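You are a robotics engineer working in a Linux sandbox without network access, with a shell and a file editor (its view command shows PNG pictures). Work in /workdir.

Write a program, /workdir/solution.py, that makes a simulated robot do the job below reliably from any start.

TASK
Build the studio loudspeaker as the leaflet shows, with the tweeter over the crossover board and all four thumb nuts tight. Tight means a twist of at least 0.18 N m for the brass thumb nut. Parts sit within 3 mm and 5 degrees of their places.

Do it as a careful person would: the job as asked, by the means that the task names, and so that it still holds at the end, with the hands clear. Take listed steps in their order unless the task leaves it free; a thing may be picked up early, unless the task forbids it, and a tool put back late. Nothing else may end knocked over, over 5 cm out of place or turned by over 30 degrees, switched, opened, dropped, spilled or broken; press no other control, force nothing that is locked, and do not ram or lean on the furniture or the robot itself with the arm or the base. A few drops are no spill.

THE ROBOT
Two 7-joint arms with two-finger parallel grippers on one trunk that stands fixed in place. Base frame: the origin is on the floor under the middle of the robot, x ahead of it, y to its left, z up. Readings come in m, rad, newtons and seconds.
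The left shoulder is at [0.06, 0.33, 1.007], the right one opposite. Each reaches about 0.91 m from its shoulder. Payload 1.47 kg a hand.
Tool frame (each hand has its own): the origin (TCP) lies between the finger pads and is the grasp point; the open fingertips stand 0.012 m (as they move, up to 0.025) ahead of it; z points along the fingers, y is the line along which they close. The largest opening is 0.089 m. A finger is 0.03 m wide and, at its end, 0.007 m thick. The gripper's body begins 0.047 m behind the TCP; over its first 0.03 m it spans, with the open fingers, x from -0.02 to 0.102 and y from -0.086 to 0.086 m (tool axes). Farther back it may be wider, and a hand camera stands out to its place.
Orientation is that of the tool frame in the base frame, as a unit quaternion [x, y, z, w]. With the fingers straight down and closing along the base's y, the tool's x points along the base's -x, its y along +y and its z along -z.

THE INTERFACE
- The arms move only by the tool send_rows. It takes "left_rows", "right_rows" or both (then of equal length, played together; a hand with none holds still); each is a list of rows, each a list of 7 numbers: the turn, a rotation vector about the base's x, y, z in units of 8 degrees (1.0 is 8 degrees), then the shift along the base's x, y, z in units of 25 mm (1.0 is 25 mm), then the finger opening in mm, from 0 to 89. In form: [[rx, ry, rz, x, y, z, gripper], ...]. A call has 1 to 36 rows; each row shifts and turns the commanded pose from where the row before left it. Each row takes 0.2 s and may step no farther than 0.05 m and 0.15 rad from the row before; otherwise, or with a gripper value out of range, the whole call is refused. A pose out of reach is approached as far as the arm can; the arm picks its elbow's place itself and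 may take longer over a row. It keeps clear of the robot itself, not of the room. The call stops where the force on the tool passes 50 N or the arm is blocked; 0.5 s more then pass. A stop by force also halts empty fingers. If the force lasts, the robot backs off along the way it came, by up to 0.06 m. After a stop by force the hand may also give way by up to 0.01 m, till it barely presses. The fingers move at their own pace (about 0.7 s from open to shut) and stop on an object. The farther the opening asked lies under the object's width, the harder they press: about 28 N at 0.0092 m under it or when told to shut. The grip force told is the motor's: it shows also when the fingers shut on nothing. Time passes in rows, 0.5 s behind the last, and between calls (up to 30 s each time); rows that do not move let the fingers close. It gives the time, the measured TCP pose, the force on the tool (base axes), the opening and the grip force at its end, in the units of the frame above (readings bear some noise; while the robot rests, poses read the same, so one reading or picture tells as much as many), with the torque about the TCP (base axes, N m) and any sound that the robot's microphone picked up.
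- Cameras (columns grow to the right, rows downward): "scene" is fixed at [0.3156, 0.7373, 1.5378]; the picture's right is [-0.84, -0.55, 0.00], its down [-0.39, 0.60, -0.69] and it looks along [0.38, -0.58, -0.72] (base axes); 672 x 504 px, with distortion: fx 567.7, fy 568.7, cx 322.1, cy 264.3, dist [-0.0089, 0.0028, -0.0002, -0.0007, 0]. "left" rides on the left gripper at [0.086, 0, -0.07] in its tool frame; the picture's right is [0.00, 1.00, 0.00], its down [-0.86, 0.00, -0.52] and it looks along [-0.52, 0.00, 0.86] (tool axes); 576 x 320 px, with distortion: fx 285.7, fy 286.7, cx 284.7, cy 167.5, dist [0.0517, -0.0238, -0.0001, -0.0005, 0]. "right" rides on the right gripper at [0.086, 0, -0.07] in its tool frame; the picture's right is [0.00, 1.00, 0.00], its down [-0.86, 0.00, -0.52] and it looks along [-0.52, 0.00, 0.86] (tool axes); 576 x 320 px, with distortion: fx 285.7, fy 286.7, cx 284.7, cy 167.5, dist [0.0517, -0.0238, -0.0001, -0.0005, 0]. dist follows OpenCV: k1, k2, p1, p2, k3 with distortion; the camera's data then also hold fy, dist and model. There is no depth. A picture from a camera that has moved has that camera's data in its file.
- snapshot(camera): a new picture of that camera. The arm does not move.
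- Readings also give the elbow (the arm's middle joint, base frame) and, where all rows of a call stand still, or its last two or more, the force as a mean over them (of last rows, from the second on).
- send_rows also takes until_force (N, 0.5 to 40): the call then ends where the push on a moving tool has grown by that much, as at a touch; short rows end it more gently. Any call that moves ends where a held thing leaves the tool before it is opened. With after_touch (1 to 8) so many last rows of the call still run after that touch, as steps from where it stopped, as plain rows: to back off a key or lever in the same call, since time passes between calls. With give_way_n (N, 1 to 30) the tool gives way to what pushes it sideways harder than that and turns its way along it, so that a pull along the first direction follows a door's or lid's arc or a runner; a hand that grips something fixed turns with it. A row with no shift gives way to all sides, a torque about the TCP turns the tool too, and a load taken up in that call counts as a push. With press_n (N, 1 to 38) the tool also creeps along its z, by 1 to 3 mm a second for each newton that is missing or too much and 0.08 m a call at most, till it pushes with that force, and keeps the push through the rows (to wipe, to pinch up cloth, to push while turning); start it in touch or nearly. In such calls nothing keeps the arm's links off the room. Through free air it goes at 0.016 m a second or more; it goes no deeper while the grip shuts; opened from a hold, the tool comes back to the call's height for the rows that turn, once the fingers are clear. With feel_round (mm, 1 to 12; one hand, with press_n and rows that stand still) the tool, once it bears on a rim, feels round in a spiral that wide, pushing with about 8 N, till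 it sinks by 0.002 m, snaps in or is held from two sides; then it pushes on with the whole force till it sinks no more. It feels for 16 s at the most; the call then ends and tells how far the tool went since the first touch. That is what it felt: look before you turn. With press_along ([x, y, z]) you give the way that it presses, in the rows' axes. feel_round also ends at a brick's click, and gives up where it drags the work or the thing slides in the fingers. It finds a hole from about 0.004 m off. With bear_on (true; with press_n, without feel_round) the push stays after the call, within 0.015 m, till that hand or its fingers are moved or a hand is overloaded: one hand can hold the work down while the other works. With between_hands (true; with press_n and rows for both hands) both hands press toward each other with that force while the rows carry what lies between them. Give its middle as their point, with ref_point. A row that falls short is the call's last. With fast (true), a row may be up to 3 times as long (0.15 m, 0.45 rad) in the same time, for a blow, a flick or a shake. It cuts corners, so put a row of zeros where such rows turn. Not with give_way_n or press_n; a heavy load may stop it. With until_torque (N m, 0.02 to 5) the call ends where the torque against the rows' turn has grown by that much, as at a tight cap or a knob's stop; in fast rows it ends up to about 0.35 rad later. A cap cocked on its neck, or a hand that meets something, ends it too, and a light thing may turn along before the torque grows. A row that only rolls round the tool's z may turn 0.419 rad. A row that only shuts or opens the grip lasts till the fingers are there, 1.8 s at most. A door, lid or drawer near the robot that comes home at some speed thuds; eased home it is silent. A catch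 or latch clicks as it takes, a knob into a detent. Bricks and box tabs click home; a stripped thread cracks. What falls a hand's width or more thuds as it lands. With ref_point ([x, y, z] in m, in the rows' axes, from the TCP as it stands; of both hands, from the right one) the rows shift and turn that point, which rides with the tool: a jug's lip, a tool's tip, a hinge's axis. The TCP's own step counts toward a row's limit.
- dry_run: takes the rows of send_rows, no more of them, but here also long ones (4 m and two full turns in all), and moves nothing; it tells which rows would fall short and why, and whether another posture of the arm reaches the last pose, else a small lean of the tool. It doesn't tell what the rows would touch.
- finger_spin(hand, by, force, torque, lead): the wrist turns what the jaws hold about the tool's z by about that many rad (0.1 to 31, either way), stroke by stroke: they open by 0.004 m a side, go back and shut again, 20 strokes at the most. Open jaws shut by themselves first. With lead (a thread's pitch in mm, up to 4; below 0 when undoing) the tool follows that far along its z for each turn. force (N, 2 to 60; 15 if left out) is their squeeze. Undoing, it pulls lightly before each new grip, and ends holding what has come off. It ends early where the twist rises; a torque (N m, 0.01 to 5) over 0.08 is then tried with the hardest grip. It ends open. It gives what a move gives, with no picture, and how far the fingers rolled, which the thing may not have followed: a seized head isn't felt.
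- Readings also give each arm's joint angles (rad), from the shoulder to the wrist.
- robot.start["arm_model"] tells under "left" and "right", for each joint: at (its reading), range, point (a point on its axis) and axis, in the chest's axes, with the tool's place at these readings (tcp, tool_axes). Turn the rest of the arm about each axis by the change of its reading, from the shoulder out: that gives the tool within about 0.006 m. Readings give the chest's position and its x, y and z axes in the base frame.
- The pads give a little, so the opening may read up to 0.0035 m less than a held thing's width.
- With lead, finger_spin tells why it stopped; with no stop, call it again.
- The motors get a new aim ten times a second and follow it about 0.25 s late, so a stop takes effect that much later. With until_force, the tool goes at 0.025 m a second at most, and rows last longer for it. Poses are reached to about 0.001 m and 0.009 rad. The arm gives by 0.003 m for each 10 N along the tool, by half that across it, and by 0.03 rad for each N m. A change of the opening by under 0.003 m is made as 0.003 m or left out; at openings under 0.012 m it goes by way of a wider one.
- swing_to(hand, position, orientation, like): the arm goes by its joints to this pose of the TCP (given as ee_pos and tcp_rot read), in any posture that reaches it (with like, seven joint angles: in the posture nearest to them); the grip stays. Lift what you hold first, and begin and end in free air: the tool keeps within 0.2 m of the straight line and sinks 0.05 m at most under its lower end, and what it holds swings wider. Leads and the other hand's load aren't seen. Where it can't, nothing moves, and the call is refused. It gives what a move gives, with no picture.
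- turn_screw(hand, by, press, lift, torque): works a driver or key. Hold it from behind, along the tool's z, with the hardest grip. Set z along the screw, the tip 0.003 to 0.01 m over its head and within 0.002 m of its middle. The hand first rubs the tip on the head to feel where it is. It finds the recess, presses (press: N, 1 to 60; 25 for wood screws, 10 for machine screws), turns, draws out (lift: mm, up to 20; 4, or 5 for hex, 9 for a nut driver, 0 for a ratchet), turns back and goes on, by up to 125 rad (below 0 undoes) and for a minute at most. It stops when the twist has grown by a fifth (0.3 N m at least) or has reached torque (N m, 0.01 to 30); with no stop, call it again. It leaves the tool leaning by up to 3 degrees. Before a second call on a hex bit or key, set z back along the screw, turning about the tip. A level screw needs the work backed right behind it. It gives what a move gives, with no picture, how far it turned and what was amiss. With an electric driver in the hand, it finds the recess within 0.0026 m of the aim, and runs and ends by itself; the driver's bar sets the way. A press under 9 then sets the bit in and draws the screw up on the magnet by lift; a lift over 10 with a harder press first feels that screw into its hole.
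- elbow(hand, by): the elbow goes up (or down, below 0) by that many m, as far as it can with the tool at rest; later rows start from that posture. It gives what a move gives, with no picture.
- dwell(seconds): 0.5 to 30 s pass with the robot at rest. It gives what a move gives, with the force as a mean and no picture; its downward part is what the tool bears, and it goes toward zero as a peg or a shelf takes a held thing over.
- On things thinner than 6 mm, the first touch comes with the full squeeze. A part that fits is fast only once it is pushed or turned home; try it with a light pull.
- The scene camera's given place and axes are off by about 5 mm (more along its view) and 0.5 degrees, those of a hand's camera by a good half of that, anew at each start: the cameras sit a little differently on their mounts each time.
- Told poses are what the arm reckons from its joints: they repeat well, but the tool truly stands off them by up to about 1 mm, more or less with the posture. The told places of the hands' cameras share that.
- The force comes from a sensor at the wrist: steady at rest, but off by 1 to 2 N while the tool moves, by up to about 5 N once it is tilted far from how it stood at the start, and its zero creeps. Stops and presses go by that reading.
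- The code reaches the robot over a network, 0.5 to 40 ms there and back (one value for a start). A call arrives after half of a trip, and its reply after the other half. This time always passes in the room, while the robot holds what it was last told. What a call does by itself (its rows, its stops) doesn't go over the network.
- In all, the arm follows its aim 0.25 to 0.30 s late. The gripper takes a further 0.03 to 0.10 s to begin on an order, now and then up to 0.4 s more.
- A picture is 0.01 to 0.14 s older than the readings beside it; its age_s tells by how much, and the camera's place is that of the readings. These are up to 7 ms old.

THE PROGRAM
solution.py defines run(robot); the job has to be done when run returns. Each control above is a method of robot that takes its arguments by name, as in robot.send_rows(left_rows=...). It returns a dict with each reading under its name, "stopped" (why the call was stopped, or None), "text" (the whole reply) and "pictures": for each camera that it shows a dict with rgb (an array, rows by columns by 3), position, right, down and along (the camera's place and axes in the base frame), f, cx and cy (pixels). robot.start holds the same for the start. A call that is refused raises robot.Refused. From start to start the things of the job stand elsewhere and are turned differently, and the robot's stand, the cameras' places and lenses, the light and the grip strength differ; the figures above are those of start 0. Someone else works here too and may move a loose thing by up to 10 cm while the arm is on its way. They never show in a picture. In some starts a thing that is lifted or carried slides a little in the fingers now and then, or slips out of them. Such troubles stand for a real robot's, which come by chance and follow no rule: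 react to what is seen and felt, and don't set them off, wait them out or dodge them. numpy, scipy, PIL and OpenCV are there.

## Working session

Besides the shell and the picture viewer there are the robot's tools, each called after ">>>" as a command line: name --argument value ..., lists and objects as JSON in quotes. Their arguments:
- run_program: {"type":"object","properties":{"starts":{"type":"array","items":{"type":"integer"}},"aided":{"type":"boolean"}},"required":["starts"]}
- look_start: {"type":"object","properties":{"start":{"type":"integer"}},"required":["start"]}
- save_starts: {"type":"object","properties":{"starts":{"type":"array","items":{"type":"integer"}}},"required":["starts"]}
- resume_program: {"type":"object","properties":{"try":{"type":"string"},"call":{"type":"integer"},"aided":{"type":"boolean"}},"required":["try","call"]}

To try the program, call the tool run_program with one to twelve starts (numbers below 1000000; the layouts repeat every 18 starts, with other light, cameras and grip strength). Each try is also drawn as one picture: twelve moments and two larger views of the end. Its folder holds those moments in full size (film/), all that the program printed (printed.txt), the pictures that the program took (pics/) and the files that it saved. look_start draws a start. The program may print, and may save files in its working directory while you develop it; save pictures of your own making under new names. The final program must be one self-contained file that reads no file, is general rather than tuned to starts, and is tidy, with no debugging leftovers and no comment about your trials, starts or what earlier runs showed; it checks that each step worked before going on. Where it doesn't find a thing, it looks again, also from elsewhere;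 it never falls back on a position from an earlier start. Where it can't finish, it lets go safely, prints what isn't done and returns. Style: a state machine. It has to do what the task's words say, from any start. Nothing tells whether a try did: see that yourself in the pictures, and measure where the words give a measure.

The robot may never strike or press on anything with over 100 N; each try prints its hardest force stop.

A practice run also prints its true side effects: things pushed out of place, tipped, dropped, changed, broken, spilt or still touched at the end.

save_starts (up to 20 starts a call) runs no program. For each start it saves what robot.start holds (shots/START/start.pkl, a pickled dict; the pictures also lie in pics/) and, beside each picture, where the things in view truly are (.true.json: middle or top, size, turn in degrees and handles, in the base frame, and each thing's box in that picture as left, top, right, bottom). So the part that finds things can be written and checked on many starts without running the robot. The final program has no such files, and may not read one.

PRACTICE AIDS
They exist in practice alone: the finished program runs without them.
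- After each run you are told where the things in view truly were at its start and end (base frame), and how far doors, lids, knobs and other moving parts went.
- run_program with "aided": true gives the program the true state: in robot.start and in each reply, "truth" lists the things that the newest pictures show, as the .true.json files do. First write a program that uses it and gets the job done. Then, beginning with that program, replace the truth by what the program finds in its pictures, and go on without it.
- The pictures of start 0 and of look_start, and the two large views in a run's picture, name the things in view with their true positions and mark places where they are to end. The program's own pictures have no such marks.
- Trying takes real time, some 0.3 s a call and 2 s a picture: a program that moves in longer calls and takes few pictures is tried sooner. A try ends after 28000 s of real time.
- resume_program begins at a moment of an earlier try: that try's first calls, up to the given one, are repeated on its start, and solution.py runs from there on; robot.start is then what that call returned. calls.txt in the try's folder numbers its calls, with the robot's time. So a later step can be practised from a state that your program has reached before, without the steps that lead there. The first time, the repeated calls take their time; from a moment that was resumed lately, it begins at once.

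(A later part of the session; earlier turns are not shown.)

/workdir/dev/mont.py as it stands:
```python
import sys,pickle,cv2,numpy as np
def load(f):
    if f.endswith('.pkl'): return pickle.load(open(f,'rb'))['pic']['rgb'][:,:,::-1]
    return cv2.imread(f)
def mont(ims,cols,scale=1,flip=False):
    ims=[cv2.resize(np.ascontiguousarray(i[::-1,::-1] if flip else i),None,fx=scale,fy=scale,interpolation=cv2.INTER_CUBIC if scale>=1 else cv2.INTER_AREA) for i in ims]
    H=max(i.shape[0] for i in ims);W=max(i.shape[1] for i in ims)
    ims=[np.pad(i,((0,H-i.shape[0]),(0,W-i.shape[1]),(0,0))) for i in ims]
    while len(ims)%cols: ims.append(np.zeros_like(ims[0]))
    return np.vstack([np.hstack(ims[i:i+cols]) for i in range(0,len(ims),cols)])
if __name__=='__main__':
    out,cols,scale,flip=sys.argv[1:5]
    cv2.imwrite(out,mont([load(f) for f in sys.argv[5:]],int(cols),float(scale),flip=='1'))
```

```bash
cd /workdir; cat src/40_bench.py src/50_plan.py
```

```text
# ------------------------------------------------------- what lies on the bench

ENOUGH_ROOM = 12 * MM
LEAST_CONFIDENCE = 0.42      # colour score times edge quality, for a thing to count as found
PLATE_RISER = 16 * MM


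class Bench:
    """Where each thing of the kit lies, as far as it is known."""

    def __init__(self):
        self.board, self.cabinet = Thing(KIT_BOARD), Thing(CABINET)
        self.parts = [Thing(kind) for kind in LEAFLET_ORDER]

    def part(self, kind):
        return next(part for part in self.parts if part.kind is kind)

    @property
    def loose(self):
        return [part for part in self.parts if not part.seat]

    @property
    def missing(self):
        return [thing for thing in (self.cabinet, *self.loose) if not thing.pose]

    def seats(self, kind):
        """The free places of this sort of part, in the cabinet's frame."""
        taken = [part.seat for part in self.parts]
        return [seat for seat in (NUT_SEATS if kind is NUT else [kind.seat]) if seat not in taken]

    def put_cabinet(self, pose):
        self.cabinet.pose = Pose.flat(*pose.p, pose.yaw)
        for part in self.parts:
            if part.seat:
                part.pose = self.cabinet.pose @ part.seat

    def when_due(self, thing, cabinet_pose, pose):
        """A copy of the bench, and the part in it at `pose`, as they will be when it is that part's turn."""
        other, index = Bench(), self.parts.index(thing)
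        other.board, other.parts = self.board, [replace(part) for part in self.parts]
        for part in other.parts[:LEAFLET_ORDER.index(thing.kind)]:
            part.seat = part.kind.seat
        other.put_cabinet(cabinet_pose)
        other.parts[index].pose = pose
        return other, other.parts[index]

    def things(self, *ignore):
        return [thing for thing in (self.cabinet, *self.parts) if thing.pose and thing not in ignore]

    def bodies(self, *ignore):
        """All that stands up from the board."""
        return [(self.board.pose, KIT_BOARD.solids[1:]), *self.screens(*ignore)]

    def screens(self, *ignore):
        """The things that can hide others in a picture."""
        return [thing.body() for thing in self.things(*ignore)]

    def room(self, points, radii, *ignore):
        """How far these balls keep from everything, up to what is enough. They may come nearer to the board."""
        over = min((solid.distance(self.board.pose.local(points)) - radii).min() for solid in (TABLE, KIT_BOARD.solids[0]))
        least = min(ENOUGH_ROOM, 6 * (over - 1.2 * MM))
        for pose, solids in self.bodies(*ignore):
            local = pose.local(points)
            size = max(np.hypot(abs(s.x) + s.hx, abs(s.y) + s.hy) + s.r for s in solids) + ENOUGH_ROOM
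            near = (local[:, 2] - radii < max(s.z1 for s in solids) + ENOUGH_ROOM) & (norm(local[:, :2]) - radii < size)
            if near.any():
                least = min(least, *((solid.distance(local[near]) - radii[near]).min() for solid in solids))
        return least

    def floor(self, point):
        """The height of the board, or of the table beside it, under a point."""
        on_board = KIT_BOARD.solids[0].side_distance(self.board.pose.local(point)) < 0
        return self.board.pose.p[2] + (0 if on_board else TABLE.z1)

    def stand(self, kind, point):
        """The height at which a thing's foot rests here."""
        return self.floor(point) + (PLATE_RISER if kind in PLATES else 0)

    @property
    def safe_height(self):
        """A height over everything on the bench."""
        return self.board.pose.p[2] + CABINET.height + 0.019

    def sightings(self, thing, pictures, centre, reach):
        """The places where the pictures show a thing of this sort that is not accounted for, best first."""
        kind, others = thing.kind, self.things(thing)
        screens = [other.body() for other in others if other is self.cabinet]
        overhead = Overhead(pictures, centre, reach, np.clip(kind.radius / 16, 2 * MM, 5 * MM), screens)
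        found = []
        for score, guess in overhead.candidates(kind, self.stand(kind, self.board.pose.p), 8 if kind is NUT else 3):
            if any(other.covers(guess.p) for other in others):
                continue
            top = guess.p + kind.patches[0].z * UP
            views = sorted((picture for picture in pictures if picture.shows(top[None], border=-20)[0]),
                           key=lambda picture: norm((picture.camera.p - top)[:2]))[:3] or pictures[:3]
            sight = top - views[0].camera.p
            guess = guess.shifted(sight / sight[2] * (self.stand(kind, guess.p) - guess.p[2]))
            fit = max((fit_edges(kind, guess @ rest, views, screens=self.screens(thing))
                       for rest in kind.rests), key=lambda fit: fit.quality)
            trace("  sighting", kind.name, fit.pose.p, round(fit.pose.tilt / DEG), round(score, 2), round(fit.quality, 2))  #D
            if score * fit.quality > LEAST_CONFIDENCE:
                found.append((score * fit.quality, fit.pose))
        return [pose for _, pose in sorted(found, key=lambda entry: -entry[0])]

    def search(self, pictures):
        """Looks for all missing things, the big ones first."""
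        for kind in sorted({thing.kind for thing in self.missing}, key=lambda kind: -kind.radius):
            lost = [thing for thing in self.missing if thing.kind is kind]
            poses = self.sightings(lost[0], pictures, self.board.pose.p + (0.025, 0, 0), (0.24, 0.55))
            for thing, pose in zip(lost, poses):
                thing.pose = pose


# ------------------------------------------------------------------ planning

HEADINGS = np.arange(0, 360, 15) * DEG
LEANS = [0, 8, 16, 24, 32, 40, 48, 58]
TUMBLE_LEANS = [58, -32]      # a right angle apart; at both the hand keeps off the board
LEAST_ROOM, GOOD_ROOM = 1.5 * MM, 5 * MM
RELEASE_PLAY = 7 * MM


@dataclass
class Move:
    """One hand takes a thing and brings it somewhere."""
    hand: Hand
    thing: Thing
    grasp: Pose                  # the tool in the thing's frame
    target: Pose
    room: float
    seat: Pose = None            # set if the target is a place in the cabinet
    route: tuple = ()            # the poses that the cabinet is slid through
    held: bool = False


def grasps(thing, lean):
    """Tool poses in the thing's frame, with the fingers closing level and leaning by `lean`."""
    kind, pose = thing.kind, thing.pose
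    under_pad = max(PAD_DEPTH * np.cos(lean) + 10 * MM * abs(np.sin(lean)), 15 * MM * abs(np.sin(lean)))
    if pose.tilt < 20 * DEG:
        pad = pose.apply(kind.grip_at) + UP * (under_pad - (3 * MM if kind is NUT and lean else 0))
        headings = pose.yaw + np.array(kind.grip_headings or HEADINGS)
    else:
        on_side = pose.tilt < 135 * DEG
        pad = thing.middle + 2 * MM * pose.R[:, 2]
        pad[2] = max(pad[2], thing.middle[2] - (kind.radius if on_side else 6 * MM) + under_pad + 2.5 * MM)
        headings = bearing(pose.R[:, 2]) + np.array([0, np.pi]) if on_side else HEADINGS
    for heading in headings:
        R = attitude(heading, lean, heading)
        yield pose.inverse() @ Pose(pad - (tip_ahead(kind.grip_width) - PAD_DEPTH) * R[:, 2], R)


def nut_grip(hand, pose):
    """The tool's pose for turning a nut, with the wrist in the middle of its range."""
    return Pose(pose.apply(NUT.grip_at) + UP * tip_ahead(NUT.grip_width), attitude(bearing(pose.p - hand.shoulder)))


def lifted(bench, thing, grasp, pose):
    """The tool's pose over `pose` at which the thing and the fingers pass over everything."""
    tool = pose @ grasp
    lowest = min(tool.apply(hand_skin(thing.kind.grip_width))[:, 2].min(),
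                 *(pose.apply(solid.rims()[:, :3])[:, 2].min() for solid in thing.kind.solids))
    return tool.raised(max(bench.safe_height - lowest, 0.02))


def room_at(bench, hand, thing, grasp, pose, play):
    """The least of the arm's spare reach and the hand's clearance, holding a thing at this pose."""
    tool = pose @ grasp
    reach = hand.spare_reach(tool)
    if reach > 0:
        reach = min(reach, hand.spare_reach(lifted(bench, thing, grasp, pose)))
    if reach < 0:
        return reach
    if thing.kind.grip_headings and bench.cabinet.covers(pose.p):
        clear = ENOUGH_ROOM      # these parts have but one grip, and it suits their places
    else:
        clear = bench.room(*hand.hull(tool, thing.kind.grip_width + play), thing)
    return min(reach + LEAST_ROOM, clear) - 0.5 * MM * hand.roll(tool) ** 2 * (clear > GOOD_ROOM)


def best_move(bench, hands, thing, targets, leans):
    """The roomiest way to bring a thing to one of the targets, with as little lean as will do."""
    best = None
    for lean in leans:
        picks = [(room_at(bench, hand, thing, grasp, thing.pose, thing.kind.grip_play), hand, grasp)
                 for hand in hands for grasp in grasps(thing, lean * DEG)]
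        for pick_room, hand, grasp in sorted(picks, key=lambda pick: -pick[0])[:12]:
            if pick_room <= (best.room if best else LEAST_ROOM):
                break
            for target in targets(grasp):
                room = min(pick_room, room_at(bench, hand, thing, grasp, target, RELEASE_PLAY))
                if room > (best.room if best else LEAST_ROOM):
                    best = Move(hand, thing, grasp, target, room)
            if best and not thing.kind.symmetry:
                break
        if best and best.room > GOOD_ROOM - lean * 0.2 * MM:
            break
    return best


def turned(kind, pose):
    """All the poses in which a thing fills the same place."""
    yaws = np.arange(0, 6, kind.symmetry) if kind.symmetry else HEADINGS
    return [pose @ Pose.flat(0, 0, 0, yaw) for yaw in yaws]


def plan_fitting(bench, hands, thing):
    """A move straight into the cabinet."""
    if thing.pose.tilt > 20 * DEG:
        return None
    for seat in bench.seats(thing.kind):
        targets = turned(thing.kind, bench.cabinet.pose @ seat)
        move = best_move(bench, hands, thing, lambda grasp: targets, [0] if thing.kind is NUT else LEANS[:4])
        if move:
            return replace(move, seat=seat)
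    return None


def plan_setting_down(bench, hands, thing, spot, tumble):
    """A move to a spot on the board. With `tumble`, the thing is tipped a right angle toward upright."""
    def targets(grasp):
        tool = thing.pose @ grasp
        heading, lean = split_attitude(tool.R)
        lean = lean @ level(heading - np.pi / 2)
        if tumble:
            lean -= np.sign(lean) * np.pi / 2
        for heading in HEADINGS:
            R = attitude(heading, lean, heading) @ grasp.R.T
            rest = min(thing.kind.rests, key=lambda rest: abs(rest.R[2, 2] - R[2, 2]))
            if not tumble or R[2, 2] > thing.pose.R[2, 2] + 0.5:
                yield Pose(spot + UP * rest.apply(thing.kind.middle)[2] - R @ thing.kind.middle, R)

    return best_move(bench, hands, thing, targets, TUMBLE_LEANS if tumble else LEANS)


def free_spots(bench, thing, keep_clear=()):
    """Spots on the board with room for a thing, the roomiest and nearest first."""
    board = bench.board.pose
    grid = np.stack(np.meshgrid(np.arange(-0.155, 0.03, 0.015), np.arange(-0.42, 0.43, 0.015), [0.0]), -1).reshape(-1, 3)
    spots = board.apply(grid)
    room = np.minimum(-3 * KIT_BOARD.solids[0].side_distance(grid) - 2 * thing.kind.radius, 0.06 + thing.kind.radius)
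    for pose, solids in [*bench.bodies(thing), *keep_clear]:
        for solid in solids:
            room = np.minimum(room, solid.side_distance(pose.local(spots)) - 0.25 * solid.z1)
    room -= thing.kind.radius
    merit = room - 0.05 * norm(spots - thing.middle) - 0.05 * np.abs(spots[:, 1])
    chosen = []
    for index in np.argsort(-merit):
        if room[index] > 5 * MM and all(norm(spots[index] - spot) > 0.04 for spot in chosen):
            chosen.append(spots[index])
    return chosen


def plan_relay(bench, hands, thing, route=()):
    """A move that makes a part fit to be fitted: upright, within a hand's reach and off the cabinet's route."""
    keep_clear = [(pose, (slab(70, 110, 0, 124),)) for pose in sweep(route)]
    makeshift = None
    for tumble in (True, False) if thing.pose.tilt > 20 * DEG else (False,):
        for spot in free_spots(bench, thing, keep_clear):
            move = plan_setting_down(bench, hands, thing, spot, tumble)
            if move and can_go_on(hands, *bench.when_due(thing, (route or [bench.cabinet.pose])[-1], move.target)):
                return move
            makeshift = makeshift or move
            if not can_pick(bench, hands, thing, TUMBLE_LEANS if tumble else LEANS):
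                break
    return makeshift


def can_go_on(hands, bench, thing):
    if thing.pose.tilt < 20 * DEG:
        return plan_fitting(bench, hands, thing)
    return plan_setting_down(bench, hands, thing, np.r_[thing.middle[:2], bench.floor(thing.middle)], True)


def can_pick(bench, hands, thing, leans=LEANS, room=LEAST_ROOM):
    return any(room_at(bench, hand, thing, grasp, thing.pose, thing.kind.grip_play) > room
               for lean in leans for grasp in grasps(thing, lean * DEG) for hand in hands)


def stud_reach(hands, cabinet_pose):
    """The spare reach at the worst of the studs, for the hand that is better placed there."""
    over = [cabinet_pose.apply(seat.p) + 0.055 * UP for seat in NUT_SEATS]
    return min(max(hand.spare_reach(Pose(point, FINGERS_DOWN)) for hand in hands) for point in over)


def sweep(route):
    """The cabinet's poses, closely spaced, along a route."""
    return [Pose(a.p + share * (b.p - a.p), b.R) for a, b in zip(route, route[1:])
            for share in np.linspace(0, 1, 2 + int(norm(b.p - a.p) / 0.015))]


def gap(body, poses):
    """How near the cabinet comes to a body while it passes through these poses."""
    pose, solids = body
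    rim = pose.apply(np.vstack([solid.rims()[::2, :3] for solid in solids]))
    return min(CABINET.solids[0].side_distance(at.local(rim)).min() for at in poses)


def plan_slide(bench, hands):
    """Finds where the cabinet should stand, so that every stud and every loose part can be reached.

    Returns the route there and the parts that lie in the way, or None if it stands well as it is.
    """
    start, board = bench.cabinet.pose, bench.board.pose
    fixed = [(board, KIT_BOARD.solids[1:]), *(bench.part(kind).body() for kind in PLATES)]
    movable = [part for part in bench.loose if part.kind not in PLATES]
    far = [part for part in movable if part.middle[0] > start.p[0]]

    def serves(pose, room):
        futures = (bench.when_due(part, pose, part.pose) for part in far)
        return all(can_pick(then, hands, part, room=room) for then, part in futures)

    if stud_reach(hands, start) > 0 and serves(start, LEAST_ROOM):
        return None
    options = []
    for x in np.arange(-0.095, 0.06, 0.008):
        for y in np.arange(-0.16, 0.161, 0.008):
            end = Pose.flat(*board.apply((x, y, 0))[:2], start.p[2], start.yaw)
            reach = stud_reach(hands, end)
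            if reach < 4 * MM or min(gap(body, [end]) for body in fixed) < 5 * MM:
                continue
            here = board.local(start.p)
            for aside in (y, here[1], np.clip(y, -0.035, 0.035)):
                route = [start, *(Pose(np.r_[board.apply((u, aside, 0))[:2], start.p[2]], start.R) for u in (here[0], x)), end]
                poses = sweep(route)
                if min(gap(body, poses) for body in fixed) > min(5 * MM, *(gap(body, [start]) for body in fixed)) - 1e-6:
                    in_way = [part for part in movable if part not in far and
                              (gap(part.body(), poses) < 6 * MM or gap(part.body(), [end]) < 18 * MM)]
                    cost = 0.03 * len(in_way) + 0.3 * norm(end.p - start.p) - min(reach, 0.02)
                    options.append((cost, route, in_way))
                    break
    options.sort(key=lambda option: option[0])
    tried = []
    for _, route, in_way in options:
        if all(norm(route[-1].p - place) > 0.015 for place in tried):
            if serves(route[-1], GOOD_ROOM):
                return route, in_way
            tried.append(route[-1].p)
    if options and stud_reach(hands, start) <= 0:
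        return options[0][1:]
    return None
```

```bash
cd /workdir; cat src/60_job.py; cat build.py; ls dev my
```

```text
# ------------------------------------------------------------- the state machine

class State(Enum):
    SURVEY = auto()
    SEARCH = auto()
    CHOOSE = auto()
    TAKE = auto()
    SLIDE = auto()
    SET_DOWN = auto()
    FIT = auto()
    CHECK = auto()
    RUN_DOWN = auto()
    TIGHTEN = auto()
    RECOVER = auto()
    FINISH = auto()
    DONE = auto()


LOOK_DOWN = attitude(0, CAMERA_TILT, 0)
GOOD_FIT = 0.55
FIXED = 1e-5
# How far a thing may be off what is known of it: three shifts and three turns.
ON_THE_BOARD = np.array([0.01, 0.01, 0.6 * MM, FIXED, FIXED, 0.1])
JUST_LIFTED = np.array([0.4 * MM, 0.5 * MM, 0.15 * MM, 0.002, 0.004, 0.01])
HELD_STILL = np.array([0.05 * MM, 0.1 * MM, 0.05 * MM, FIXED, FIXED, FIXED])
SLID_IN_THE_FINGERS = np.array([3 * MM, 0.3 * MM, 4 * MM, 0.005, 0.08, 0.01])
IN_ITS_SEAT = np.array([3 * MM, 3 * MM, 2 * MM, 0.03, 0.03, 0.05])
ON_ITS_STUD = np.array([0.2 * MM, 0.2 * MM, 4 * MM, FIXED, FIXED, FIXED])

HOME_WITHIN = 4 * MM
THREAD_PITCH = 1.0 * MM
RUN_DOWN_GAP = 0.8 * MM      # a nut is left this loose until all four are on, or the face plate would tilt
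TIGHT = 0.26                 # N m, with a margin for the wrist's sensor
CROSSWISE = (0, 3, 1, 2)
MOST_TROUBLES = 12


class Assembly:
    def __init__(self, robot):
        self.robot = robot
        self.hands = [Hand(robot, "left"), Hand(robot, "right")]
        self.bench = Bench()
        self.move = None
        self.searches = 0
        self.troubles = 0
        self.tightenings = 0
        self.tight_in_a_row = 0
        self.state = State.SURVEY

    def run(self):
        steps = {State.SURVEY: self.survey, State.SEARCH: self.search, State.CHOOSE: self.choose,
                 State.TAKE: self.take, State.SLIDE: self.slide, State.SET_DOWN: self.set_down,
                 State.FIT: self.fit, State.CHECK: self.check, State.RUN_DOWN: self.run_down,
                 State.TIGHTEN: self.tighten, State.RECOVER: self.recover, State.FINISH: self.finish}
        while self.state is not State.DONE:
            checkpoint(self)  #D
            try:
                self.state = steps[self.state]()
            except (Trouble, self.robot.Refused) as trouble:
                print(f"{self.state.name.lower()}: {trouble}")
                self.troubles += 1
                self.state = State.DONE if self.state is State.FINISH else State.RECOVER

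    # -- states

    def survey(self):
        """Finds the kit, and learns from the two plates how each camera sits on its hand."""
        bench, pictures = self.bench, []
        for hand in self.hands:
            hand.swing_home()
            for y in (0.08, 0.27, 0.43):
                hand.go(Pose(np.array([0.58, y * hand.sign, hand.home.p[2]]), LOOK_DOWN))
                pictures.append(hand.picture())
        overhead = Overhead(pictures, (0.68, 0), (0.27, 0.68), 5 * MM)
        height = min(np.arange(0.62, 0.88, 0.01), key=lambda z: overhead.disagreement("board", z))
        plates = [bench.part(kind) for kind in (BAFFLE, FACE_PLATE)]
        for plate in plates:
            for _, guess in overhead.candidates(plate.kind, height, 1):
                plate.pose = guess
        if not all(plate.pose for plate in plates):
            raise Trouble("the plates are not in sight")
        for hand, plate in zip(self.hands, sorted(plates, key=lambda plate: -plate.pose.p[1])):
            self.calibrate(hand, plate, [picture for picture in pictures if picture.hand is hand])
        height = np.mean([plate.pose.p[2] for plate in plates]) - PLATE_RISER
        middle = np.mean([plate.pose.p for plate in plates], 0)
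        guess = Pose.flat(*middle[:2], height, plates[0].pose.yaw) @ place(-80, 0, 0)
        bench.board.pose = fit_edges(KIT_BOARD, guess, pictures, screens=[plate.body() for plate in plates]).pose
        trace("board", bench.board.pose.p, bench.board.pose.yaw)  #D
        bench.search(pictures)
        return State.SEARCH

    def search(self):
        """Looks from more places for whatever has not been found."""
        bench, pictures = self.bench, []
        for ahead, aside in ((0.105, 0.10), (-0.08, 0.12), (-0.08, 0.36), (0.09, 0.36)):
            if not bench.missing:
                self.searches = 0
                return State.CHOOSE
            for hand in self.hands:
                offset = 0.03 * level(2.4 * self.searches) * bool(self.searches)
                point = bench.board.pose.apply((ahead, aside * hand.sign, 0.26)) + offset
                self.travel(hand, hand.nearest(Pose(point, LOOK_DOWN)), WIDE_OPEN)
                pictures.append(hand.picture())
            bench.search(pictures)
        self.searches += 1
        if bench.missing and self.searches >= 3:
            return State.FINISH
        return State.SEARCH

    def choose(self):
        """Decides on the next move: making room first, then the leaflet's steps in their order."""
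        bench, hands = self.bench, self.hands
        self.move = None
        if self.troubles > MOST_TROUBLES:
            return State.FINISH
        if bench.missing:
            return State.SEARCH
        if not bench.loose:
            return State.TIGHTEN
        slide = None if bench.part(BAFFLE).seat else plan_slide(bench, hands)
        if slide:
            route, in_way = slide
            self.move = (plan_relay(bench, hands, in_way[0], route) if in_way else
                         best_move(bench, hands, bench.cabinet, lambda grasp: route[-1:], [0]))
            if self.move and not in_way:
                self.move.route = route
        else:
            due = [part for part in bench.loose if part.kind is bench.loose[0].kind]
            fittings = filter(None, (plan_fitting(bench, hands, part) for part in due))
            self.move = (max(fittings, key=lambda move: move.room, default=None)
                         or next(filter(None, (plan_relay(bench, hands, part) for part in due)), None))
        if not self.move:
            print("no way to go on was found")
            return State.FINISH
        trace(describe(self.move))  #D
        return State.TAKE

    def take(self):
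        """Looks at the thing again from above and from close by, then grips it."""
        bench, move = self.bench, self.move
        hand, thing, kind = move.hand, move.thing, move.thing.kind
        if move.seat and kind in PLATES:
            self.travel(hand, lifted(bench, thing, move.grasp, move.target), WIDE_OPEN)
            self.look_at_work([hand.picture()])
        self.travel(hand, lifted(bench, thing, move.grasp, thing.pose), WIDE_OPEN)
        pictures = [hand.picture()]
        if not self.look_again(thing, pictures):
            return State.CHOOSE
        hand.opening_aim = kind.grip_width + kind.grip_play
        clearance = kind.height - kind.grip_at[2] + 0.012 if kind is not CABINET else 0.04
        hand.play([hand.aim] * 2)
        hand.go(*hand.downward((thing.pose @ move.grasp).raised(clearance)), speed=0.025)
        pictures.append(hand.picture())
        if not self.look_again(thing, pictures):
            return State.CHOOSE
        tool = thing.pose @ move.grasp
        hand.settle(tool.raised(clearance), 0.7 * MM)
        if hand.lower(clearance, 5) > 3 * MM:
            raise Trouble(f"the fingers met something on their way to the {kind.name}")
        across = hand.pose.R[:, 1]
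        move.grasp = thing.pose.shifted(across * ((hand.pose.p - tool.p) @ across)).inverse() @ hand.pose
        hand.set_opening(max(kind.grip_width - kind.squeeze, 0))
        trace("  grip", hand.opening, hand.readings["grip_force"], hand.force, (hand.pose.p - tool.p) / MM)  #D
        if not self.holds():
            raise Trouble(f"the fingers did not close on the {kind.name}")
        if move.route:
            return State.SLIDE
        move.held = True
        hand.go(hand.aim.raised(0.02), speed=0.006)
        hand.go(lifted(bench, thing, move.grasp, thing.pose), speed=0.02)
        trace("  lifted", hand.opening, hand.force, hand.readings["wrist_torque"])  #D
        return State.FIT if move.seat else State.SET_DOWN

    def slide(self):
        """Draws the cabinet over the board by its near wall."""
        move, hand, cabinet = self.move, self.move.hand, self.bench.cabinet
        start = hand.aim
        stopped = hand.move(*(start.shifted(pose.p - move.route[0].p) for pose in move.route[1:]),
                            speed=0.005, until_force=20)
        trace("  slid", stopped, hand.force)  #D
        end = hand.pose @ move.grasp.inverse()
        self.bench.put_cabinet(Pose.flat(*end.p[:2], cabinet.pose.p[2], end.yaw))
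        self.let_go(0.02)
        self.look_again(cabinet, [hand.picture()])
        if stopped:
            raise Trouble("the cabinet met something on its way")
        return State.CHOOSE

    def set_down(self):
        """Puts the held thing on the board."""
        move, hand, thing = self.move, self.move.hand, self.move.thing
        self.travel(hand, lifted(self.bench, thing, move.grasp, move.target))
        self.look_at_load(JUST_LIFTED)
        hand.go(*hand.downward((move.target @ move.grasp).raised(0.012)), speed=0.02)
        left = hand.lower(0.016, 2.5)
        trace("  set down", left, hand.force)  #D
        thing.pose = move.target
        self.let_go(thing.kind.grip_play)
        self.look_again(thing, [hand.picture()])
        return State.CHOOSE

    def fit(self):
        """Lines the held part up with its place and lowers it home; it is let go only there."""
        move, thing = self.move, self.move.thing
        for _ in range(3):
            self.travel(move.hand, lifted(self.bench, thing, move.grasp, move.target))
            self.line_up()
            if self.insert():
                thing.seat, thing.pose = move.seat, move.target
                self.let_go(RELEASE_PLAY)
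                return State.RUN_DOWN if thing.kind is NUT else State.CHECK
        raise Trouble(f"the {thing.kind.name} does not go into its place")

    def check(self):
        """Looks from two sides whether the part that was let go sits in its place."""
        bench, hand, thing = self.bench, self.move.hand, self.move.thing
        pictures = [hand.picture()]
        self.travel(hand, hand.nearest(Pose(bench.cabinet.pose.p + (-0.045, 0, 0.18), LOOK_DOWN)), WIDE_OPEN)
        pictures.append(hand.picture())
        if thing.kind not in PLATES:
            self.look_at_work(pictures)
        fit = fit_edges(thing.kind, thing.pose, pictures, IN_ITS_SEAT, screens=bench.screens(thing))
        off = thing.pose.inverse() @ fit.pose
        trace("  check", round(fit.quality, 2), fit.count, off.p / MM, turn_vector(off.R) / DEG)  #D
        for picture in pictures: shown(picture, thing.kind, fit.pose, bench.screens(thing))  #D
        return State.CHOOSE

    def run_down(self):
        """Spins the nut that was just put on its stud down to just over the face plate."""
        hand, nut = self.move.hand, self.move.thing
        for _ in range(3):
            gap = self.reach_for_nut(hand, nut)
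            if gap < RUN_DOWN_GAP + THREAD_PITCH or self.spin(hand, nut, gap, gap - RUN_DOWN_GAP)[0]:
                break
        return State.CHOOSE

    def tighten(self):
        """Tightens one nut. They are taken crosswise, round after round, until none of them gives any more."""
        seat = NUT_SEATS[CROSSWISE[self.tightenings % 4]]
        nut = next(part for part in self.bench.parts if part.seat is seat)
        over = self.bench.cabinet.pose.apply(seat.p) + 0.055 * UP
        hand = max(self.hands, key=lambda hand: hand.spare_reach(Pose(over, FINGERS_DOWN)))
        self.tightenings += 1
        gap = self.reach_for_nut(hand, nut)
        tight, rolled = self.spin(hand, nut, gap, max(gap, 0) + 2.5 * THREAD_PITCH, torque=TIGHT)
        self.tight_in_a_row = (self.tight_in_a_row + 1 if rolled < 0.6 else 1) if tight else 0
        return State.FINISH if self.tight_in_a_row == 4 or self.tightenings >= 20 else State.TIGHTEN

    def recover(self):
        """Puts back what the hand still holds, or else frees the hand and finds out where the thing now lies."""
        move = self.move
        if not move:
            return State.CHOOSE if self.bench.board.pose else State.FINISH
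        hand, thing = move.hand, move.thing
        hand.aim = hand.pose
        if move.held and self.holds() and move.seat:
            move.seat, move.target = None, thing.pose
            return State.SET_DOWN
        self.move = None
        hand.set_opening(hand.opening + RELEASE_PLAY)
        hand.go(self.over_everything(hand, hand.aim)[0], speed=0.02)
        hand.set_opening(WIDE_OPEN)
        if move.held:
            thing.pose = None
        elif not thing.seat:
            self.look_again(thing, [hand.picture()])
        return State.CHOOSE

    def finish(self):
        """Takes the hands away, and tells what is not done."""
        for part in self.bench.loose:
            print(f"not done: the {part.kind.name} is not in its place")
        if self.tight_in_a_row < 4:
            print("not done: the thumb nuts are not all tight")
        for hand in self.hands:
            self.travel(hand, hand.home)
        return State.DONE

    # -- moving

    def travel(self, hand, target, opening=None):
        """Moves a hand over everything to the target, with the other hand out of its way."""
        for other in self.hands:
            if other is not hand and norm(other.aim.p - other.home.p) > 0.01:
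                other.go(*self.over_everything(other, other.home))
        way = self.over_everything(hand, target)
        if opening is not None and norm(way[0].p - hand.aim.p) > 5 * MM:
            hand.go(way.pop(0))
        if opening is not None:
            hand.opening_aim = opening
        hand.go(*way, speed=0.04 if opening is not None else 0.025)

    def over_everything(self, hand, target):
        lowest = hand.aim.apply(hand_skin(round(hand.opening_aim, 3)))[:, 2].min()
        start = hand.aim.raised(max(self.bench.safe_height - lowest, 0))
        if start.p[2] > target.p[2]:
            return [start, hand.nearest(target.at_height(start.p[2])), target]
        return [start, hand.nearest(start.at_height(min(target.p[2], start.p[2] + 0.04))), target]

    def holds(self):
        kind = self.move.thing.kind
        return abs(self.move.hand.opening - kind.grip_width) < 0.6 * kind.squeeze + 2 * MM

    def let_go(self, play):
        hand, self.move.held = self.move.hand, False
        hand.set_opening(max(hand.opening, self.move.thing.kind.grip_width) + play)
        hand.go(hand.aim.raised(0.02), speed=0.008)
        hand.go(self.over_everything(hand, hand.aim)[0], speed=0.025)
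        hand.set_opening(WIDE_OPEN)

    def line_up(self):
        """Brings the held part to just over its place, by pictures that show them both."""
        move, hand, kind = self.move, self.move.hand, self.move.thing.kind
        pictures = []
        for _ in range(5):
            pictures.append(self.look_at_load(HELD_STILL if pictures else JUST_LIFTED))
            if kind not in PLATES and len(pictures) <= 2:
                self.look_at_work(pictures)
            seat = self.bench.cabinet.pose @ move.seat
            move.target = min(turned(kind, seat), key=lambda pose: abs(wrap(pose.yaw - move.target.yaw)))
            tool = (move.target @ move.grasp).raised(kind.entry + 5 * MM)
            miss, twist = tool.p - hand.pose.p, turn_vector(tool.R @ hand.pose.R.T)
            trace("  align", miss / MM, twist / DEG)  #D
            if abs(miss[2]) < 2 * MM and norm(miss[:2]) < 0.5 * MM and norm(twist) < 0.6 * DEG:
                return
            hand.go(*hand.downward(tool), speed=0.015)
            hand.settle(tool, 0.3 * MM)

    def insert(self):
        """Lowers the held part, feeling for the way in if it meets a rim. Returns whether it went home."""
        move, hand = self.move, self.move.hand
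        home = (move.target @ move.grasp).p[2] + move.thing.kind.stand_off
        hand.lower(hand.pose.p[2] - home + 3 * MM, 4)
        trace("  short by", (hand.pose.p[2] - home) / MM, hand.force, (hand.pose.p - (move.target @ move.grasp).p)[:2] / MM)  #D
        if hand.pose.p[2] - home > HOME_WITHIN:
            hand.play([hand.aim] * 2, press_n=8, press_along=[0, 0, -1], feel_round=3)
            trace("  felt; short by", (hand.pose.p[2] - home) / MM, hand.force, (hand.pose.p - (move.target @ move.grasp).p)[:2] / MM)  #D
        return hand.pose.p[2] - home < HOME_WITHIN and self.holds()

    def reach_for_nut(self, hand, nut):
        """Brings the open fingers over a nut on its stud. Returns the gap between the nut and the face plate."""
        self.travel(hand, nut_grip(hand, nut.pose).at_height(self.bench.safe_height + 0.026), NUT.grip_width + 0.014)
        picture = hand.picture()
        self.look_at_work([picture])
        fit = max((fit_edges(NUT, nut.pose.raised(gap), [picture], ON_ITS_STUD, screens=self.bench.screens(nut, self.bench.cabinet))
                   for gap in (0, 3 * MM, 6 * MM, 10 * MM, 14 * MM)), key=lambda fit: fit.quality)
        trace("  nut", round(fit.quality, 2), fit.count, (fit.pose.p - nut.pose.p) / MM)  #D
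        shown(picture, NUT, fit.pose)  #D
        if fit.quality < GOOD_FIT:
            nut.pose = nut.seat = None
            raise Trouble("a nut is not on its stud")
        return fit.pose.p[2] - nut.pose.p[2]

    def spin(self, hand, nut, gap, travel, **limit):
        """Screws a nut down by `travel` at most. Returns whether the twist ended it, and the turn in rad."""
        grip = nut_grip(hand, nut.pose.raised(gap))
        hand.settle(grip.raised(0.014), 0.4 * MM)
        if hand.lower(0.014, 5) > 3 * MM:
            raise Trouble("the fingers met something on their way to a nut")
        reply = hand.spin(min(2 * np.pi * travel / THREAD_PITCH, 31), lead=THREAD_PITCH / MM, **limit)
        trace("  spun", reply["fingers rolled"], reply["strokes"], hand.readings["wrist_torque"], (hand.pose.p - grip.p) / MM, reply["t"])  #D
        hand.go(hand.aim.raised(0.025), speed=0.01)
        hand.unwind()
        return "twist" in (reply["stopped"] or ""), reply["fingers rolled"]

    # -- looking

    def calibrate(self, hand, plate, pictures):
        free = [0.02, 0.02, 0.02, FIXED, FIXED, 0.3]
        plate.pose = fit_edges(plate.kind, plate.pose, pictures, free, spans=(9, 7, 5, 3)).pose
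        for heading, lean, back, up in ((-90, 0, 0.025, 0.13), (0, 28, 0, 0.12), (0, 0, 0.025, 0.11), (90, 0, 0.025, 0.13)):
            view = Pose(plate.pose.p + (-back, 0, up), attitude(heading * DEG * hand.sign, lean * DEG, 0))
            hand.go(hand.nearest(view))
            pictures.append(hand.picture())
        hand.go(hand.aim.at_height(hand.home.p[2] - 0.06).shifted((-0.06, 0, 0)), hand.home)
        fit = fit_edges(plate.kind, plate.pose, pictures, [*free[:3], 0.004, 0.004, 0.3],
                        spans=(12, 9, 7, 5, 3, 2, 2), calibrate=True)
        trace("calibrated", fit.quality, fit.pose.p, hand.mount_error / MM)  #D
        if fit.quality < GOOD_FIT:
            raise Trouble(f"the {plate.kind.name} is not where it seemed to be")
        plate.pose = Pose.flat(*fit.pose.p, fit.pose.yaw)

    def look_again(self, thing, pictures):
        """Refines where a thing lies. Returns whether it is still where it was thought to be."""
        bench, old = self.bench, thing.pose
        fit = fit_edges(thing.kind, old, pictures, ON_THE_BOARD, screens=bench.screens(thing), spans=(10, 7, 5, 3, 2))
        trace("  look again", round(fit.quality, 2), fit.count, (fit.pose.p - old.p) / MM, round(wrap(fit.pose.yaw - old.yaw) / DEG, 2))  #D
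        shown(pictures[-1], thing.kind, fit.pose, bench.screens(thing))  #D
        if fit.quality > GOOD_FIT:
            pose = fit.pose
        else:
            pose = next(iter(bench.sightings(thing, pictures[-1:], old.p, (0.14, 0.14))), None)
        if thing is bench.cabinet and pose:
            bench.put_cabinet(pose)
        thing.pose = pose
        return fit.quality > GOOD_FIT and norm(pose.p - old.p) < 6 * MM

    def look_at_load(self, freedom):
        """Takes a picture and measures in it how the held thing sits in the fingers."""
        move, kind, picture = self.move, self.move.thing.kind, self.move.hand.picture()
        if not self.holds():
            raise Trouble(f"the {kind.name} has slipped out")
        tool, screens = picture.tool, self.bench.screens(move.thing)
        expected = tool @ move.grasp.inverse()
        fit = fit_edges(kind, expected, [picture], freedom, tool.R, screens, spans=(5, 3, 2, 2))
        slid = max((fit_edges(kind, expected.raised(-drop), [picture], SLID_IN_THE_FINGERS, tool.R, screens, (10, 7, 5, 3, 2, 2))
                    for drop in (0, 3 * MM, 7 * MM)), key=lambda fit: fit.quality)
        far = norm(fit.pose.apply(kind.middle) - expected.apply(kind.middle)) > 1.8 * MM
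        for f in (fit, slid): trace("  load", round(f.quality, 2), f.count, tool.R.T @ (f.pose.apply(kind.middle) - expected.apply(kind.middle)) / MM, tool.R.T @ turn_vector(f.pose.R @ expected.R.T) / DEG)  #D
        if slid.quality > max(fit.quality + (0 if far else 0.2), GOOD_FIT):
            fit = slid
            trace("  SLID")  #D
        shown(picture, kind, fit.pose, screens)  #D
        if fit.quality > GOOD_FIT:
            move.grasp = fit.pose.inverse() @ tool
        picture.load = [(tool @ move.grasp.inverse(), kind.solids)]
        return picture

    def look_at_work(self, pictures):
        """Measures where the cabinet stands, by the uppermost edges of what is built."""
        bench = self.bench
        top = next((part for part in (bench.part(FACE_PLATE), bench.part(BAFFLE)) if part.seat), bench.cabinet)
        screens = bench.screens(top, *(part for part in bench.loose if self.move and part is self.move.thing))
        fit = fit_edges(top.kind, top.pose, pictures, ON_THE_BOARD, screens=screens, spans=(10, 7, 5, 3, 2))
        trace("  work", round(fit.quality, 2), fit.count, (fit.pose.p - top.pose.p) / MM, round(wrap(fit.pose.yaw - top.pose.yaw) / DEG, 2))  #D
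        shown(pictures[-1], top.kind, fit.pose, screens)  #D
        if fit.quality > GOOD_FIT and fit.count > 40:
            bench.put_cabinet(fit.pose @ top.pose.inverse() @ bench.cabinet.pose)


def run(robot):
    Assembly(robot).run()
"""build.py final | dev [extra.py] [--resume RUN CALL]"""
import os,sys,glob,pickle,zlib,base64,re
src=''.join(open(f).read() for f in sorted(glob.glob('/workdir/src/*.py')))
a=sys.argv[1:]
if a[0]=='final':
    src=''.join(l for l in src.splitlines(True) if not l.rstrip().endswith('#D'))
else:
    src+=open('/workdir/dev/trace.py').read()+open('/workdir/dev/wrap.py').read()
    if '--resume' in a:
        i=a.index('--resume'); run,call=a[i+1],int(a[i+2]); a=a[:i]
        S=pickle.load(open(f'/workdir/runs/{run}/states.pkl','rb')); key=[k for k in S if k[0]==call and k[1].startswith(os.environ.get('S',''))][0]
        n=int(re.search(r'start(\d+)',run).group(1))%18
        st=pickle.load(open(f'/workdir/shots/{n}/start.pkl','rb')); st={k:v for k,v in st.items() if k!='pictures'}
        src+=f"RESUME = {base64.b64encode(zlib.compress(pickle.dumps((call,st,S[key])))).decode()!r}\n"; print(key)
    for f in a[1:]: src+=open(f).read()
open('/workdir/solution.py','w').write(src); compile(src,'s','exec')
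dev:
base.py
explore1.py
explore2.py
explore3.py
explore4.py
gather.py
gather2.py
gather3.py
log.py
meas.py
mont.py
off.py
show.py
sub.py
trace.py
wrap.py

my:
a.png
d0left.npy
d0right.npy
e.py
e_few.py
e_orbit.py
e_spin.py
m0.png
m1.png
m2.png
o1.txt
o2.txt
src_ctx2
t1.py
t10.py
t11.py
t12.py
t2.py
t3.py
t4.py
t5.py
t6.py
t7.py
t8.py
t9.py
```

```bash
cd /workdir; cat dev/trace.py dev/wrap.py; cat my/e_few.py; cat my/t7.py; cat dev/off.py
```

```text
import pickle, base64, zlib, os, time
np.set_printoptions(precision=4, suppress=True, linewidth=170)
_lines = []; _pics = []; _states = {}; _calls = [0]; _shown = []
QUIET = True
def trace(*a):
    _lines.append(f'[{_calls[0]}] ' + ' '.join(np.array2string(x, precision=4 if np.abs(x).max() < 1.1 and x.size and abs(x.flat[0]) > .3 else 2) if isinstance(x, np.ndarray) else f'{x:.4g}' if isinstance(x, float) else str(x) for x in a))
    if not QUIET: __builtins_print(_lines[-1])
__builtins_print = print
def describe(m):
    a = split_attitude((m.thing.pose @ m.grasp).R); c = split_attitude((m.target @ m.grasp).R)
    return (f'{"FIT" if m.seat else "SLIDE" if m.route else "RELAY"} {m.thing.kind.name} ({m.thing.pose.p[0]:.3f},{m.thing.pose.p[1]:.3f},t{m.thing.pose.tilt/DEG:.0f}) {m.hand.side} '
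            f'h{a[0]/DEG:.0f}/{norm(a[1])/DEG:.0f}>h{c[0]/DEG:.0f}/{norm(c[1])/DEG:.0f} room {m.room*1e3:.1f} to ({m.target.p[0]:.3f},{m.target.p[1]:.3f},t{m.target.tilt/DEG:.0f})')
def shown(picture, kind, pose, screens=()):
    s = picture.edges(kind, pose, screens)
    for t in sorted(getattr(picture, 'entry', {}).get('truth') or [], key=lambda t: norm(t['centre'] - pose.p)):
        if kind.name in t['name']:
            _lines[-1] += f"   ERR {np.round((pose.apply(UP * (.124 if kind is CABINET else kind.height) / 2) - t['centre']) / MM, 1)} t{t['tilt']}"; break
    if hasattr(picture, 'entry'): picture.entry['dots'].append(picture.project(pose.apply(s[:, :3]))); picture.entry['fits'].append((kind.name, pose.p, pose.R))
KINDS = {k.name: k for k in (KIT_BOARD, CABINET, *LEAFLET_ORDER)}
def _enc(x):
    if isinstance(x, Pose): return ('P', x.p, x.R, next((i for i, s in enumerate(NUT_SEATS) if s is x), None))
    if isinstance(x, (list, tuple)): return ('L', [_enc(v) for v in x])
    return ('V', x)
def _dec(x):
    if x[0] == 'P': return NUT_SEATS[x[3]] if x[3] is not None else Pose(x[1], x[2])
    if x[0] == 'L': return [_dec(v) for v in x[1]]
    return x[1]
def checkpoint(job):
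    b = job.bench; things = [b.board, b.cabinet, *b.parts]; m = job.move
    _states[_calls[0], job.state.name] = dict(
        things=[{k: _enc(v) for k, v in vars(t).items() if k != 'kind'} for t in things],
        hands=[{k: _enc(v) for k, v in vars(h).items() if k not in ('robot',)} for h in pickle_hands(job)],
        move=m and dict({k: _enc(v) for k, v in vars(m).items() if k not in ('hand', 'thing')}, hand=job.hands.index(m.hand), thing=things.index(m.thing)),
        job={k: v for k, v in vars(job).items() if isinstance(v, (int, float))}, state=job.state.name)
    _states[_calls[0], job.state.name] = pickle.loads(pickle.dumps(_states[_calls[0], job.state.name]))
    trace('==', job.state.name)
    if STOP(job): job.state = State.DONE; raise StopIteration
def pickle_hands(job): return job.hands
def STOP(job): return False
def restore(job, s):
    b = job.bench; things = [b.board, b.cabinet, *b.parts]
    for t, d in zip(things, s['things']):
        for k, v in d.items(): setattr(t, k, _dec(v))
    for h, d in zip(job.hands, s['hands']):
        for k, v in d.items(): setattr(h, k, _dec(v))
    if s['move']:
        d = dict(s['move']); hand, thing = job.hands[d.pop('hand')], things[d.pop('thing')]
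        job.move = Move(hand=hand, thing=thing, **{k: _dec(v) for k, v in d.items()})
    vars(job).update(s['job']); job.state = State[s['state']]
_picture = Hand.picture; _truth = []
def _logged(self):
    p = _picture(self)
    p.entry = dict(data=p.data, side=self.side, p=p.tool.p, R=p.tool.R, opening=p.opening, tag=_calls[0], mount=self.mount_error.copy(), dots=[], fits=[], board_z=None)
    p.entry['truth'] = _truth[0] if _truth else None
    _pics.append(p.entry)
    return p
Hand.picture = _logged
def print(*a):
    trace('!!', *a); __builtins_print(f'[{_calls[0]}]', *a)
class Counting:
    def __init__(s, robot, start=None): s.r = robot; s.start = start or robot.start; s.Refused = robot.Refused
    def __getattr__(s, name):
        def call(**kw):
            _calls[0] += 1
            reply = getattr(s.r, name)(**kw)
            if reply.get('stopped') and 'as much as was asked' not in reply['stopped'] or name == 'finger_spin' or 'feel_round' in kw: trace('    ~', name, reply.get('stopped'), '|', reply['text'].split(']]')[-1].split('truth')[0][:TEXT].replace('\n', ' ; ') if not reply.get('stopped') else '')
            if reply.get('truth') is not None: _truth[:] = [reply['truth']]
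            return reply
        return call
TEXT = 600
RESUME = None
def EXPERIMENT(job): job.run()
def run(robot):
    import traceback
    t0 = time.process_time()
    try:
        if RESUME:
            call, start, state = pickle.loads(zlib.decompress(base64.b64decode(RESUME)))
            _calls[0] = call
            job = Assembly(Counting(robot, {**start, **robot.start})); restore(job, state)
        else:
            job = Assembly(Counting(robot))
        EXPERIMENT(job)
    except StopIteration: pass
    except Exception: __builtins_print(traceback.format_exc()[-1500:])
    __builtins_print('calls', _calls[0], 'pics', len(_pics), 'cpu', round(time.process_time() - t0))
    open('trace.txt', 'w').write('\n'.join(_lines) + '\n')
    pickle.dump(_pics, open('log.pkl', 'wb')); pickle.dump(_states, open('states.pkl', 'wb'))
MOST_TROUBLES = 2
exec(open('/workdir/dev/off.py').read())
class FR:
    def __init__(s,n): s.start=pickle.load(open(f'/workdir/shots/{n}/start.pkl','rb'))
KN={'baffle board':BAFFLE,'loudspeaker face plate':FACE_PLATE,'woofer':WOOFER,'damping block':BLOCK,'crossover board':CROSSOVER,'tweeter':TWEETER,'bass port tube':PORT,'brass thumb nut':NUT}
def true_bench(n):
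    b=Bench(); b.board.pose=Pose.flat(.655,Y0[n],.752); b.cabinet.pose=Pose.flat(.717,Y0[n],.752)
    T=truth(n)
    if n==2: T.append(dict(name='brass thumb nut',centre=[.76,-.175,.76],foot_top_z=[.752,.77],yaw=0,tilt=0))
    if n==17: T.append(dict(name='brass thumb nut',centre=[.815,.062,.76],foot_top_z=[.752,.77],yaw=0,tilt=0))
    for t in T:
        if t['name'] in KN:
            th=next(p for p in b.parts if p.kind is KN[t['name']] and not p.pose); th.pose=tpose(t)
            if t['tilt']>135: th.pose=th.pose@UPSIDE_DOWN
            elif t['tilt']>45: th.pose=Pose.flat(*th.pose.p,np.radians(10))@ON_ITS_SIDE
    return b
def desc(m):
    a=split_attitude((m.thing.pose@m.grasp).R); c=split_attitude((m.target@m.grasp).R)
    return f'{m.thing.kind.name[:5]}:{m.hand.side[0]} h{a[0]/DEG:.0f}/{norm(a[1])/DEG:.0f}>h{c[0]/DEG:.0f}/{norm(c[1])/DEG:.0f} r{m.room*1e3:.0f}'+('' if m.seat else f' to({m.target.p[0]:.2f},{m.target.p[1]:.2f},t{m.target.tilt/DEG:.0f})')
def simulate(b,hands):
    out=[]; t0=time.time()
    for _ in range(40):
        if not b.loose: break
        s=plan_slide(b,hands) if not b.part(BLOCK).seat else None
        if s:
            route,way=s
            if way:
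                m=plan_relay(b,hands,way[0],route)
                if not m: out.append('NO PARK '+way[0].kind.name); break
                out.append('park '+desc(m)); m.thing.pose=m.target
            else:
                b.put_cabinet(route[-1]); out.append(f'slide {route[-1].p[0]:.3f},{route[-1].p[1]-b.board.pose.p[1]:+.3f} reach {stud_reach(hands,route[-1])*1e3:.0f}')
            continue
        awkward=[]
        m=None
        if awkward: m=plan_relay(b,hands,awkward[0])
        else:
            due=[p for p in b.loose if p.kind is b.loose[0].kind]
            m=next(filter(None,(plan_fitting(b,hands,p) for p in due)),None) or next(filter(None,(plan_relay(b,hands,p) for p in due)),None)
        if not m: out.append('STUCK '+(awkward or b.loose)[0].kind.name); break
        out.append(('' if m.seat else 'relay ')+desc(m)); m.thing.pose=m.target; m.thing.seat=m.seat
    return out,time.time()-t0
if __name__=='__main__':
  for n in map(int,sys.argv[1:]):
    r=FR(n); hands=[Hand(r,s) for s in('left','right')]; b=true_bench(n)
    out,t=simulate(b,hands)
    print(n,f'y0={Y0[n]} {t:.0f}s',' | '.join(o for o in out if '-v' in os.environ.get('V','') or o[:4] in ('park','rela','slid','STUC','NO P') or int(o.split(' r')[-1])<5),flush=True)
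import glob,pickle,json,sys,time,os
src="".join(open(f).read() for f in sorted(glob.glob("/workdir/src/*.py"))+["/workdir/dev/trace.py"])
exec(compile(src,'src','exec'),globals())
sys.path.insert(0,'/workdir/dev')
from mont import mont
np.set_printoptions(precision=4, suppress=True, linewidth=170)
class FakeHand:
    def __init__(s,side): s.side=side; s.mount_error=np.zeros(6); s.balance=(0.0,0.0,np.log(85)); s.board_z=None; s.sign=1 if side=='left' else -1
def load(run,use_mount=False):
    log=pickle.load(open(f'/workdir/runs/{run}/log.pkl','rb'))
    H={s:FakeHand(s) for s in ('left','right')}; out=[]
    for e in log:
        h=H[e['side']]; h.pose=Pose(e['p'],e['R']); h.opening=e['opening']
        if use_mount: h.mount_error=e['mount']; h.board_z=e['board_z']
        p=Picture(e['data'],h); p.tag=e['tag']; p.entry=e; out.append(p)
    return H,out
def truth(n):
    T={}
    for f in glob.glob(f'/workdir/shots/{n%18}/pics/*.true.json'):
        for t in json.load(open(f))['things']:
            T[(t['name'],tuple(t['centre']))]=t
    T=list(T.values()); y0=Y0[n%18]
    for name,c,z in (('loudspeaker cabinet',(.717,y0,.814),(.752,.876)),('baffle board',(.735,y0+.275,.774),(.768,.78)),('loudspeaker face plate',(.735,y0-.275,.772),(.768,.776))):
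        if not any(t['name']==name for t in T): T.append(dict(name=name,centre=list(c),yaw=-90,tilt=0,foot_top_z=z))
    return T
Y0={}
for y,ns in ((.12,(0,1,13)),(.07,(7,8,17)),(.02,(3,4,5,6,11,12,15,16)),(-.03,(2,9,14)),(-.08,(10,))):
    for n in ns: Y0[n]=y
def tpose(t): return Pose.flat(t['centre'][0],t['centre'][1],t['foot_top_z'][0],np.radians(t['yaw']+90))
def bgr(p): return np.ascontiguousarray(np.asarray(p.data['rgb'])[:,:,::-1])
def overlay(p,items,scale=2,screens=(),crop=None):
    im=cv2.resize(bgr(p),None,fx=scale,fy=scale,interpolation=cv2.INTER_CUBIC)
    for kind,pose in items:
        s=p.edges(kind,pose,screens)
        for uv in p.project(pose.apply(s[:,:3])):
            cv2.circle(im,tuple(np.round(((uv+0.5)*scale-0.5)*16).astype(int)),8,(0,0,255),-1,cv2.LINE_AA,4)
    if crop is not None:
        c=(p.project(np.array(crop[0]))*scale).astype(int); r=crop[1]*scale
        im=np.pad(im,((r,r),(r,r),(0,0)))[c[1]:c[1]+2*r,c[0]:c[0]+2*r]
    return im
def bytag(P,*tags): return [next(p for p in P if p.tag==t) for t in tags]
def snaps(run,names,hand):
    out=[]
    for nm in names:
        d=pickle.load(open(f'/workdir/runs/{run}/snap_{nm}.pkl','rb')); r=d['rep']; s=hand.side
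        if s+'_ee_pos' not in r: continue
        hand.pose=Pose(np.array(r[s+'_ee_pos']),Rotation.from_quat(r[s+'_tcp_rot']).as_matrix()); hand.opening=r[s+'_opening']
        if norm(hand.pose.p-d['pic']['position'])>.13: continue
        p=Picture(d['pic'],hand); p.tag=nm; out.append(p)
    return out
def zoom(p,items,centre,r,size=420,screens=(),gamma=.6):
    im=overlay(p,[],4,crop=(centre,r)); im=(255*(im/255)**gamma).astype(np.uint8)
    c=(p.project(np.array(centre))*4).astype(int)-4*r; k=size/im.shape[0]; im=cv2.resize(im,(size,size),interpolation=cv2.INTER_CUBIC)
    for kind,pose in items:
        s=p.edges(kind,pose,screens)
        for uv in p.project(pose.apply(s[:,:3])): cv2.circle(im,tuple(np.round((((uv+.5)*4-c)*k-.5)*16).astype(int)),12,(0,0,255),-1,cv2.LINE_AA,4)
    return im
def fit_model(make,params,groups,free,rounds=4,sig=2.0):
    """make(**params)->Kind; groups: [[pose,pictures,screens,freedom]]"""
    from scipy.optimize import least_squares
    names=list(free); x0=np.array([params[k] for k in names],float)
    for it in range(rounds):
        kind=make(**params); M=[]
        for gi,(pose,pics,screens,fr) in enumerate(groups):
            for p in pics:
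                s=p.edges(kind,pose,screens)
                if not len(s): continue
                px,ac,fo=p.find_edges(pose.apply(s[:,:3]),s[:,3:]@pose.R.T,[5,4,3,2,2,2][it])
                eye=pose.local(p.camera.p)
                def allp(k):
                    o=k.solids if k.outline is None else k.outline
                    return np.vstack([np.zeros((0,6)),*k.marks,*k.sunk_marks,*[e for so in o for e in (so.rims(),so.flanks(eye))]])[:,:3]
                A=allp(kind); idx=np.argmin(norm(s[fo,None,:3]-A[None]),1); J=[]
                for k in names:
                    for d in (.01,-.01):
                        B=allp(make(**{**params,k:params[k]+d}))
                        if B.shape==A.shape: break
                    J.append((B-A)[idx]/d)
                M.append((gi,p,A[idx],np.array(J),px[fo],ac[fo]))
        cur=np.array([params[k] for k in names])
        def res(x):
            d=x[:len(names)]; G=x[len(names):].reshape(-1,6)
            r=[((p.project(groups[gi][0].nudged(G[gi]*groups[gi][3]).apply(A+np.einsum('k,knj->nj',d,J)))-px)*ac).sum(1) for gi,p,A,J,px,ac in M]
            return np.concatenate(r+[(cur+d-x0)/sig,G.ravel()])
        r=least_squares(res,np.zeros(len(names)+6*len(groups)),loss='soft_l1',f_scale=.3)
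        params={**params,**dict(zip(names,cur+r.x[:len(names)]))}
        for g,d in zip(groups,r.x[len(names):].reshape(-1,6)): g[0]=g[0].nudged(d*g[3])
    sd=np.sqrt(np.diag(np.linalg.pinv(r.jac.T@r.jac)))*.5
    print({k:f'{params[k]:.2f}±{e:.2f}' for k,e in zip(names,sd)},'med res',np.median(np.abs(r.fun)).round(2))
    for g in groups: print('   ',g[0].p,round(g[0].yaw/DEG,2))
    return make(**params)
```

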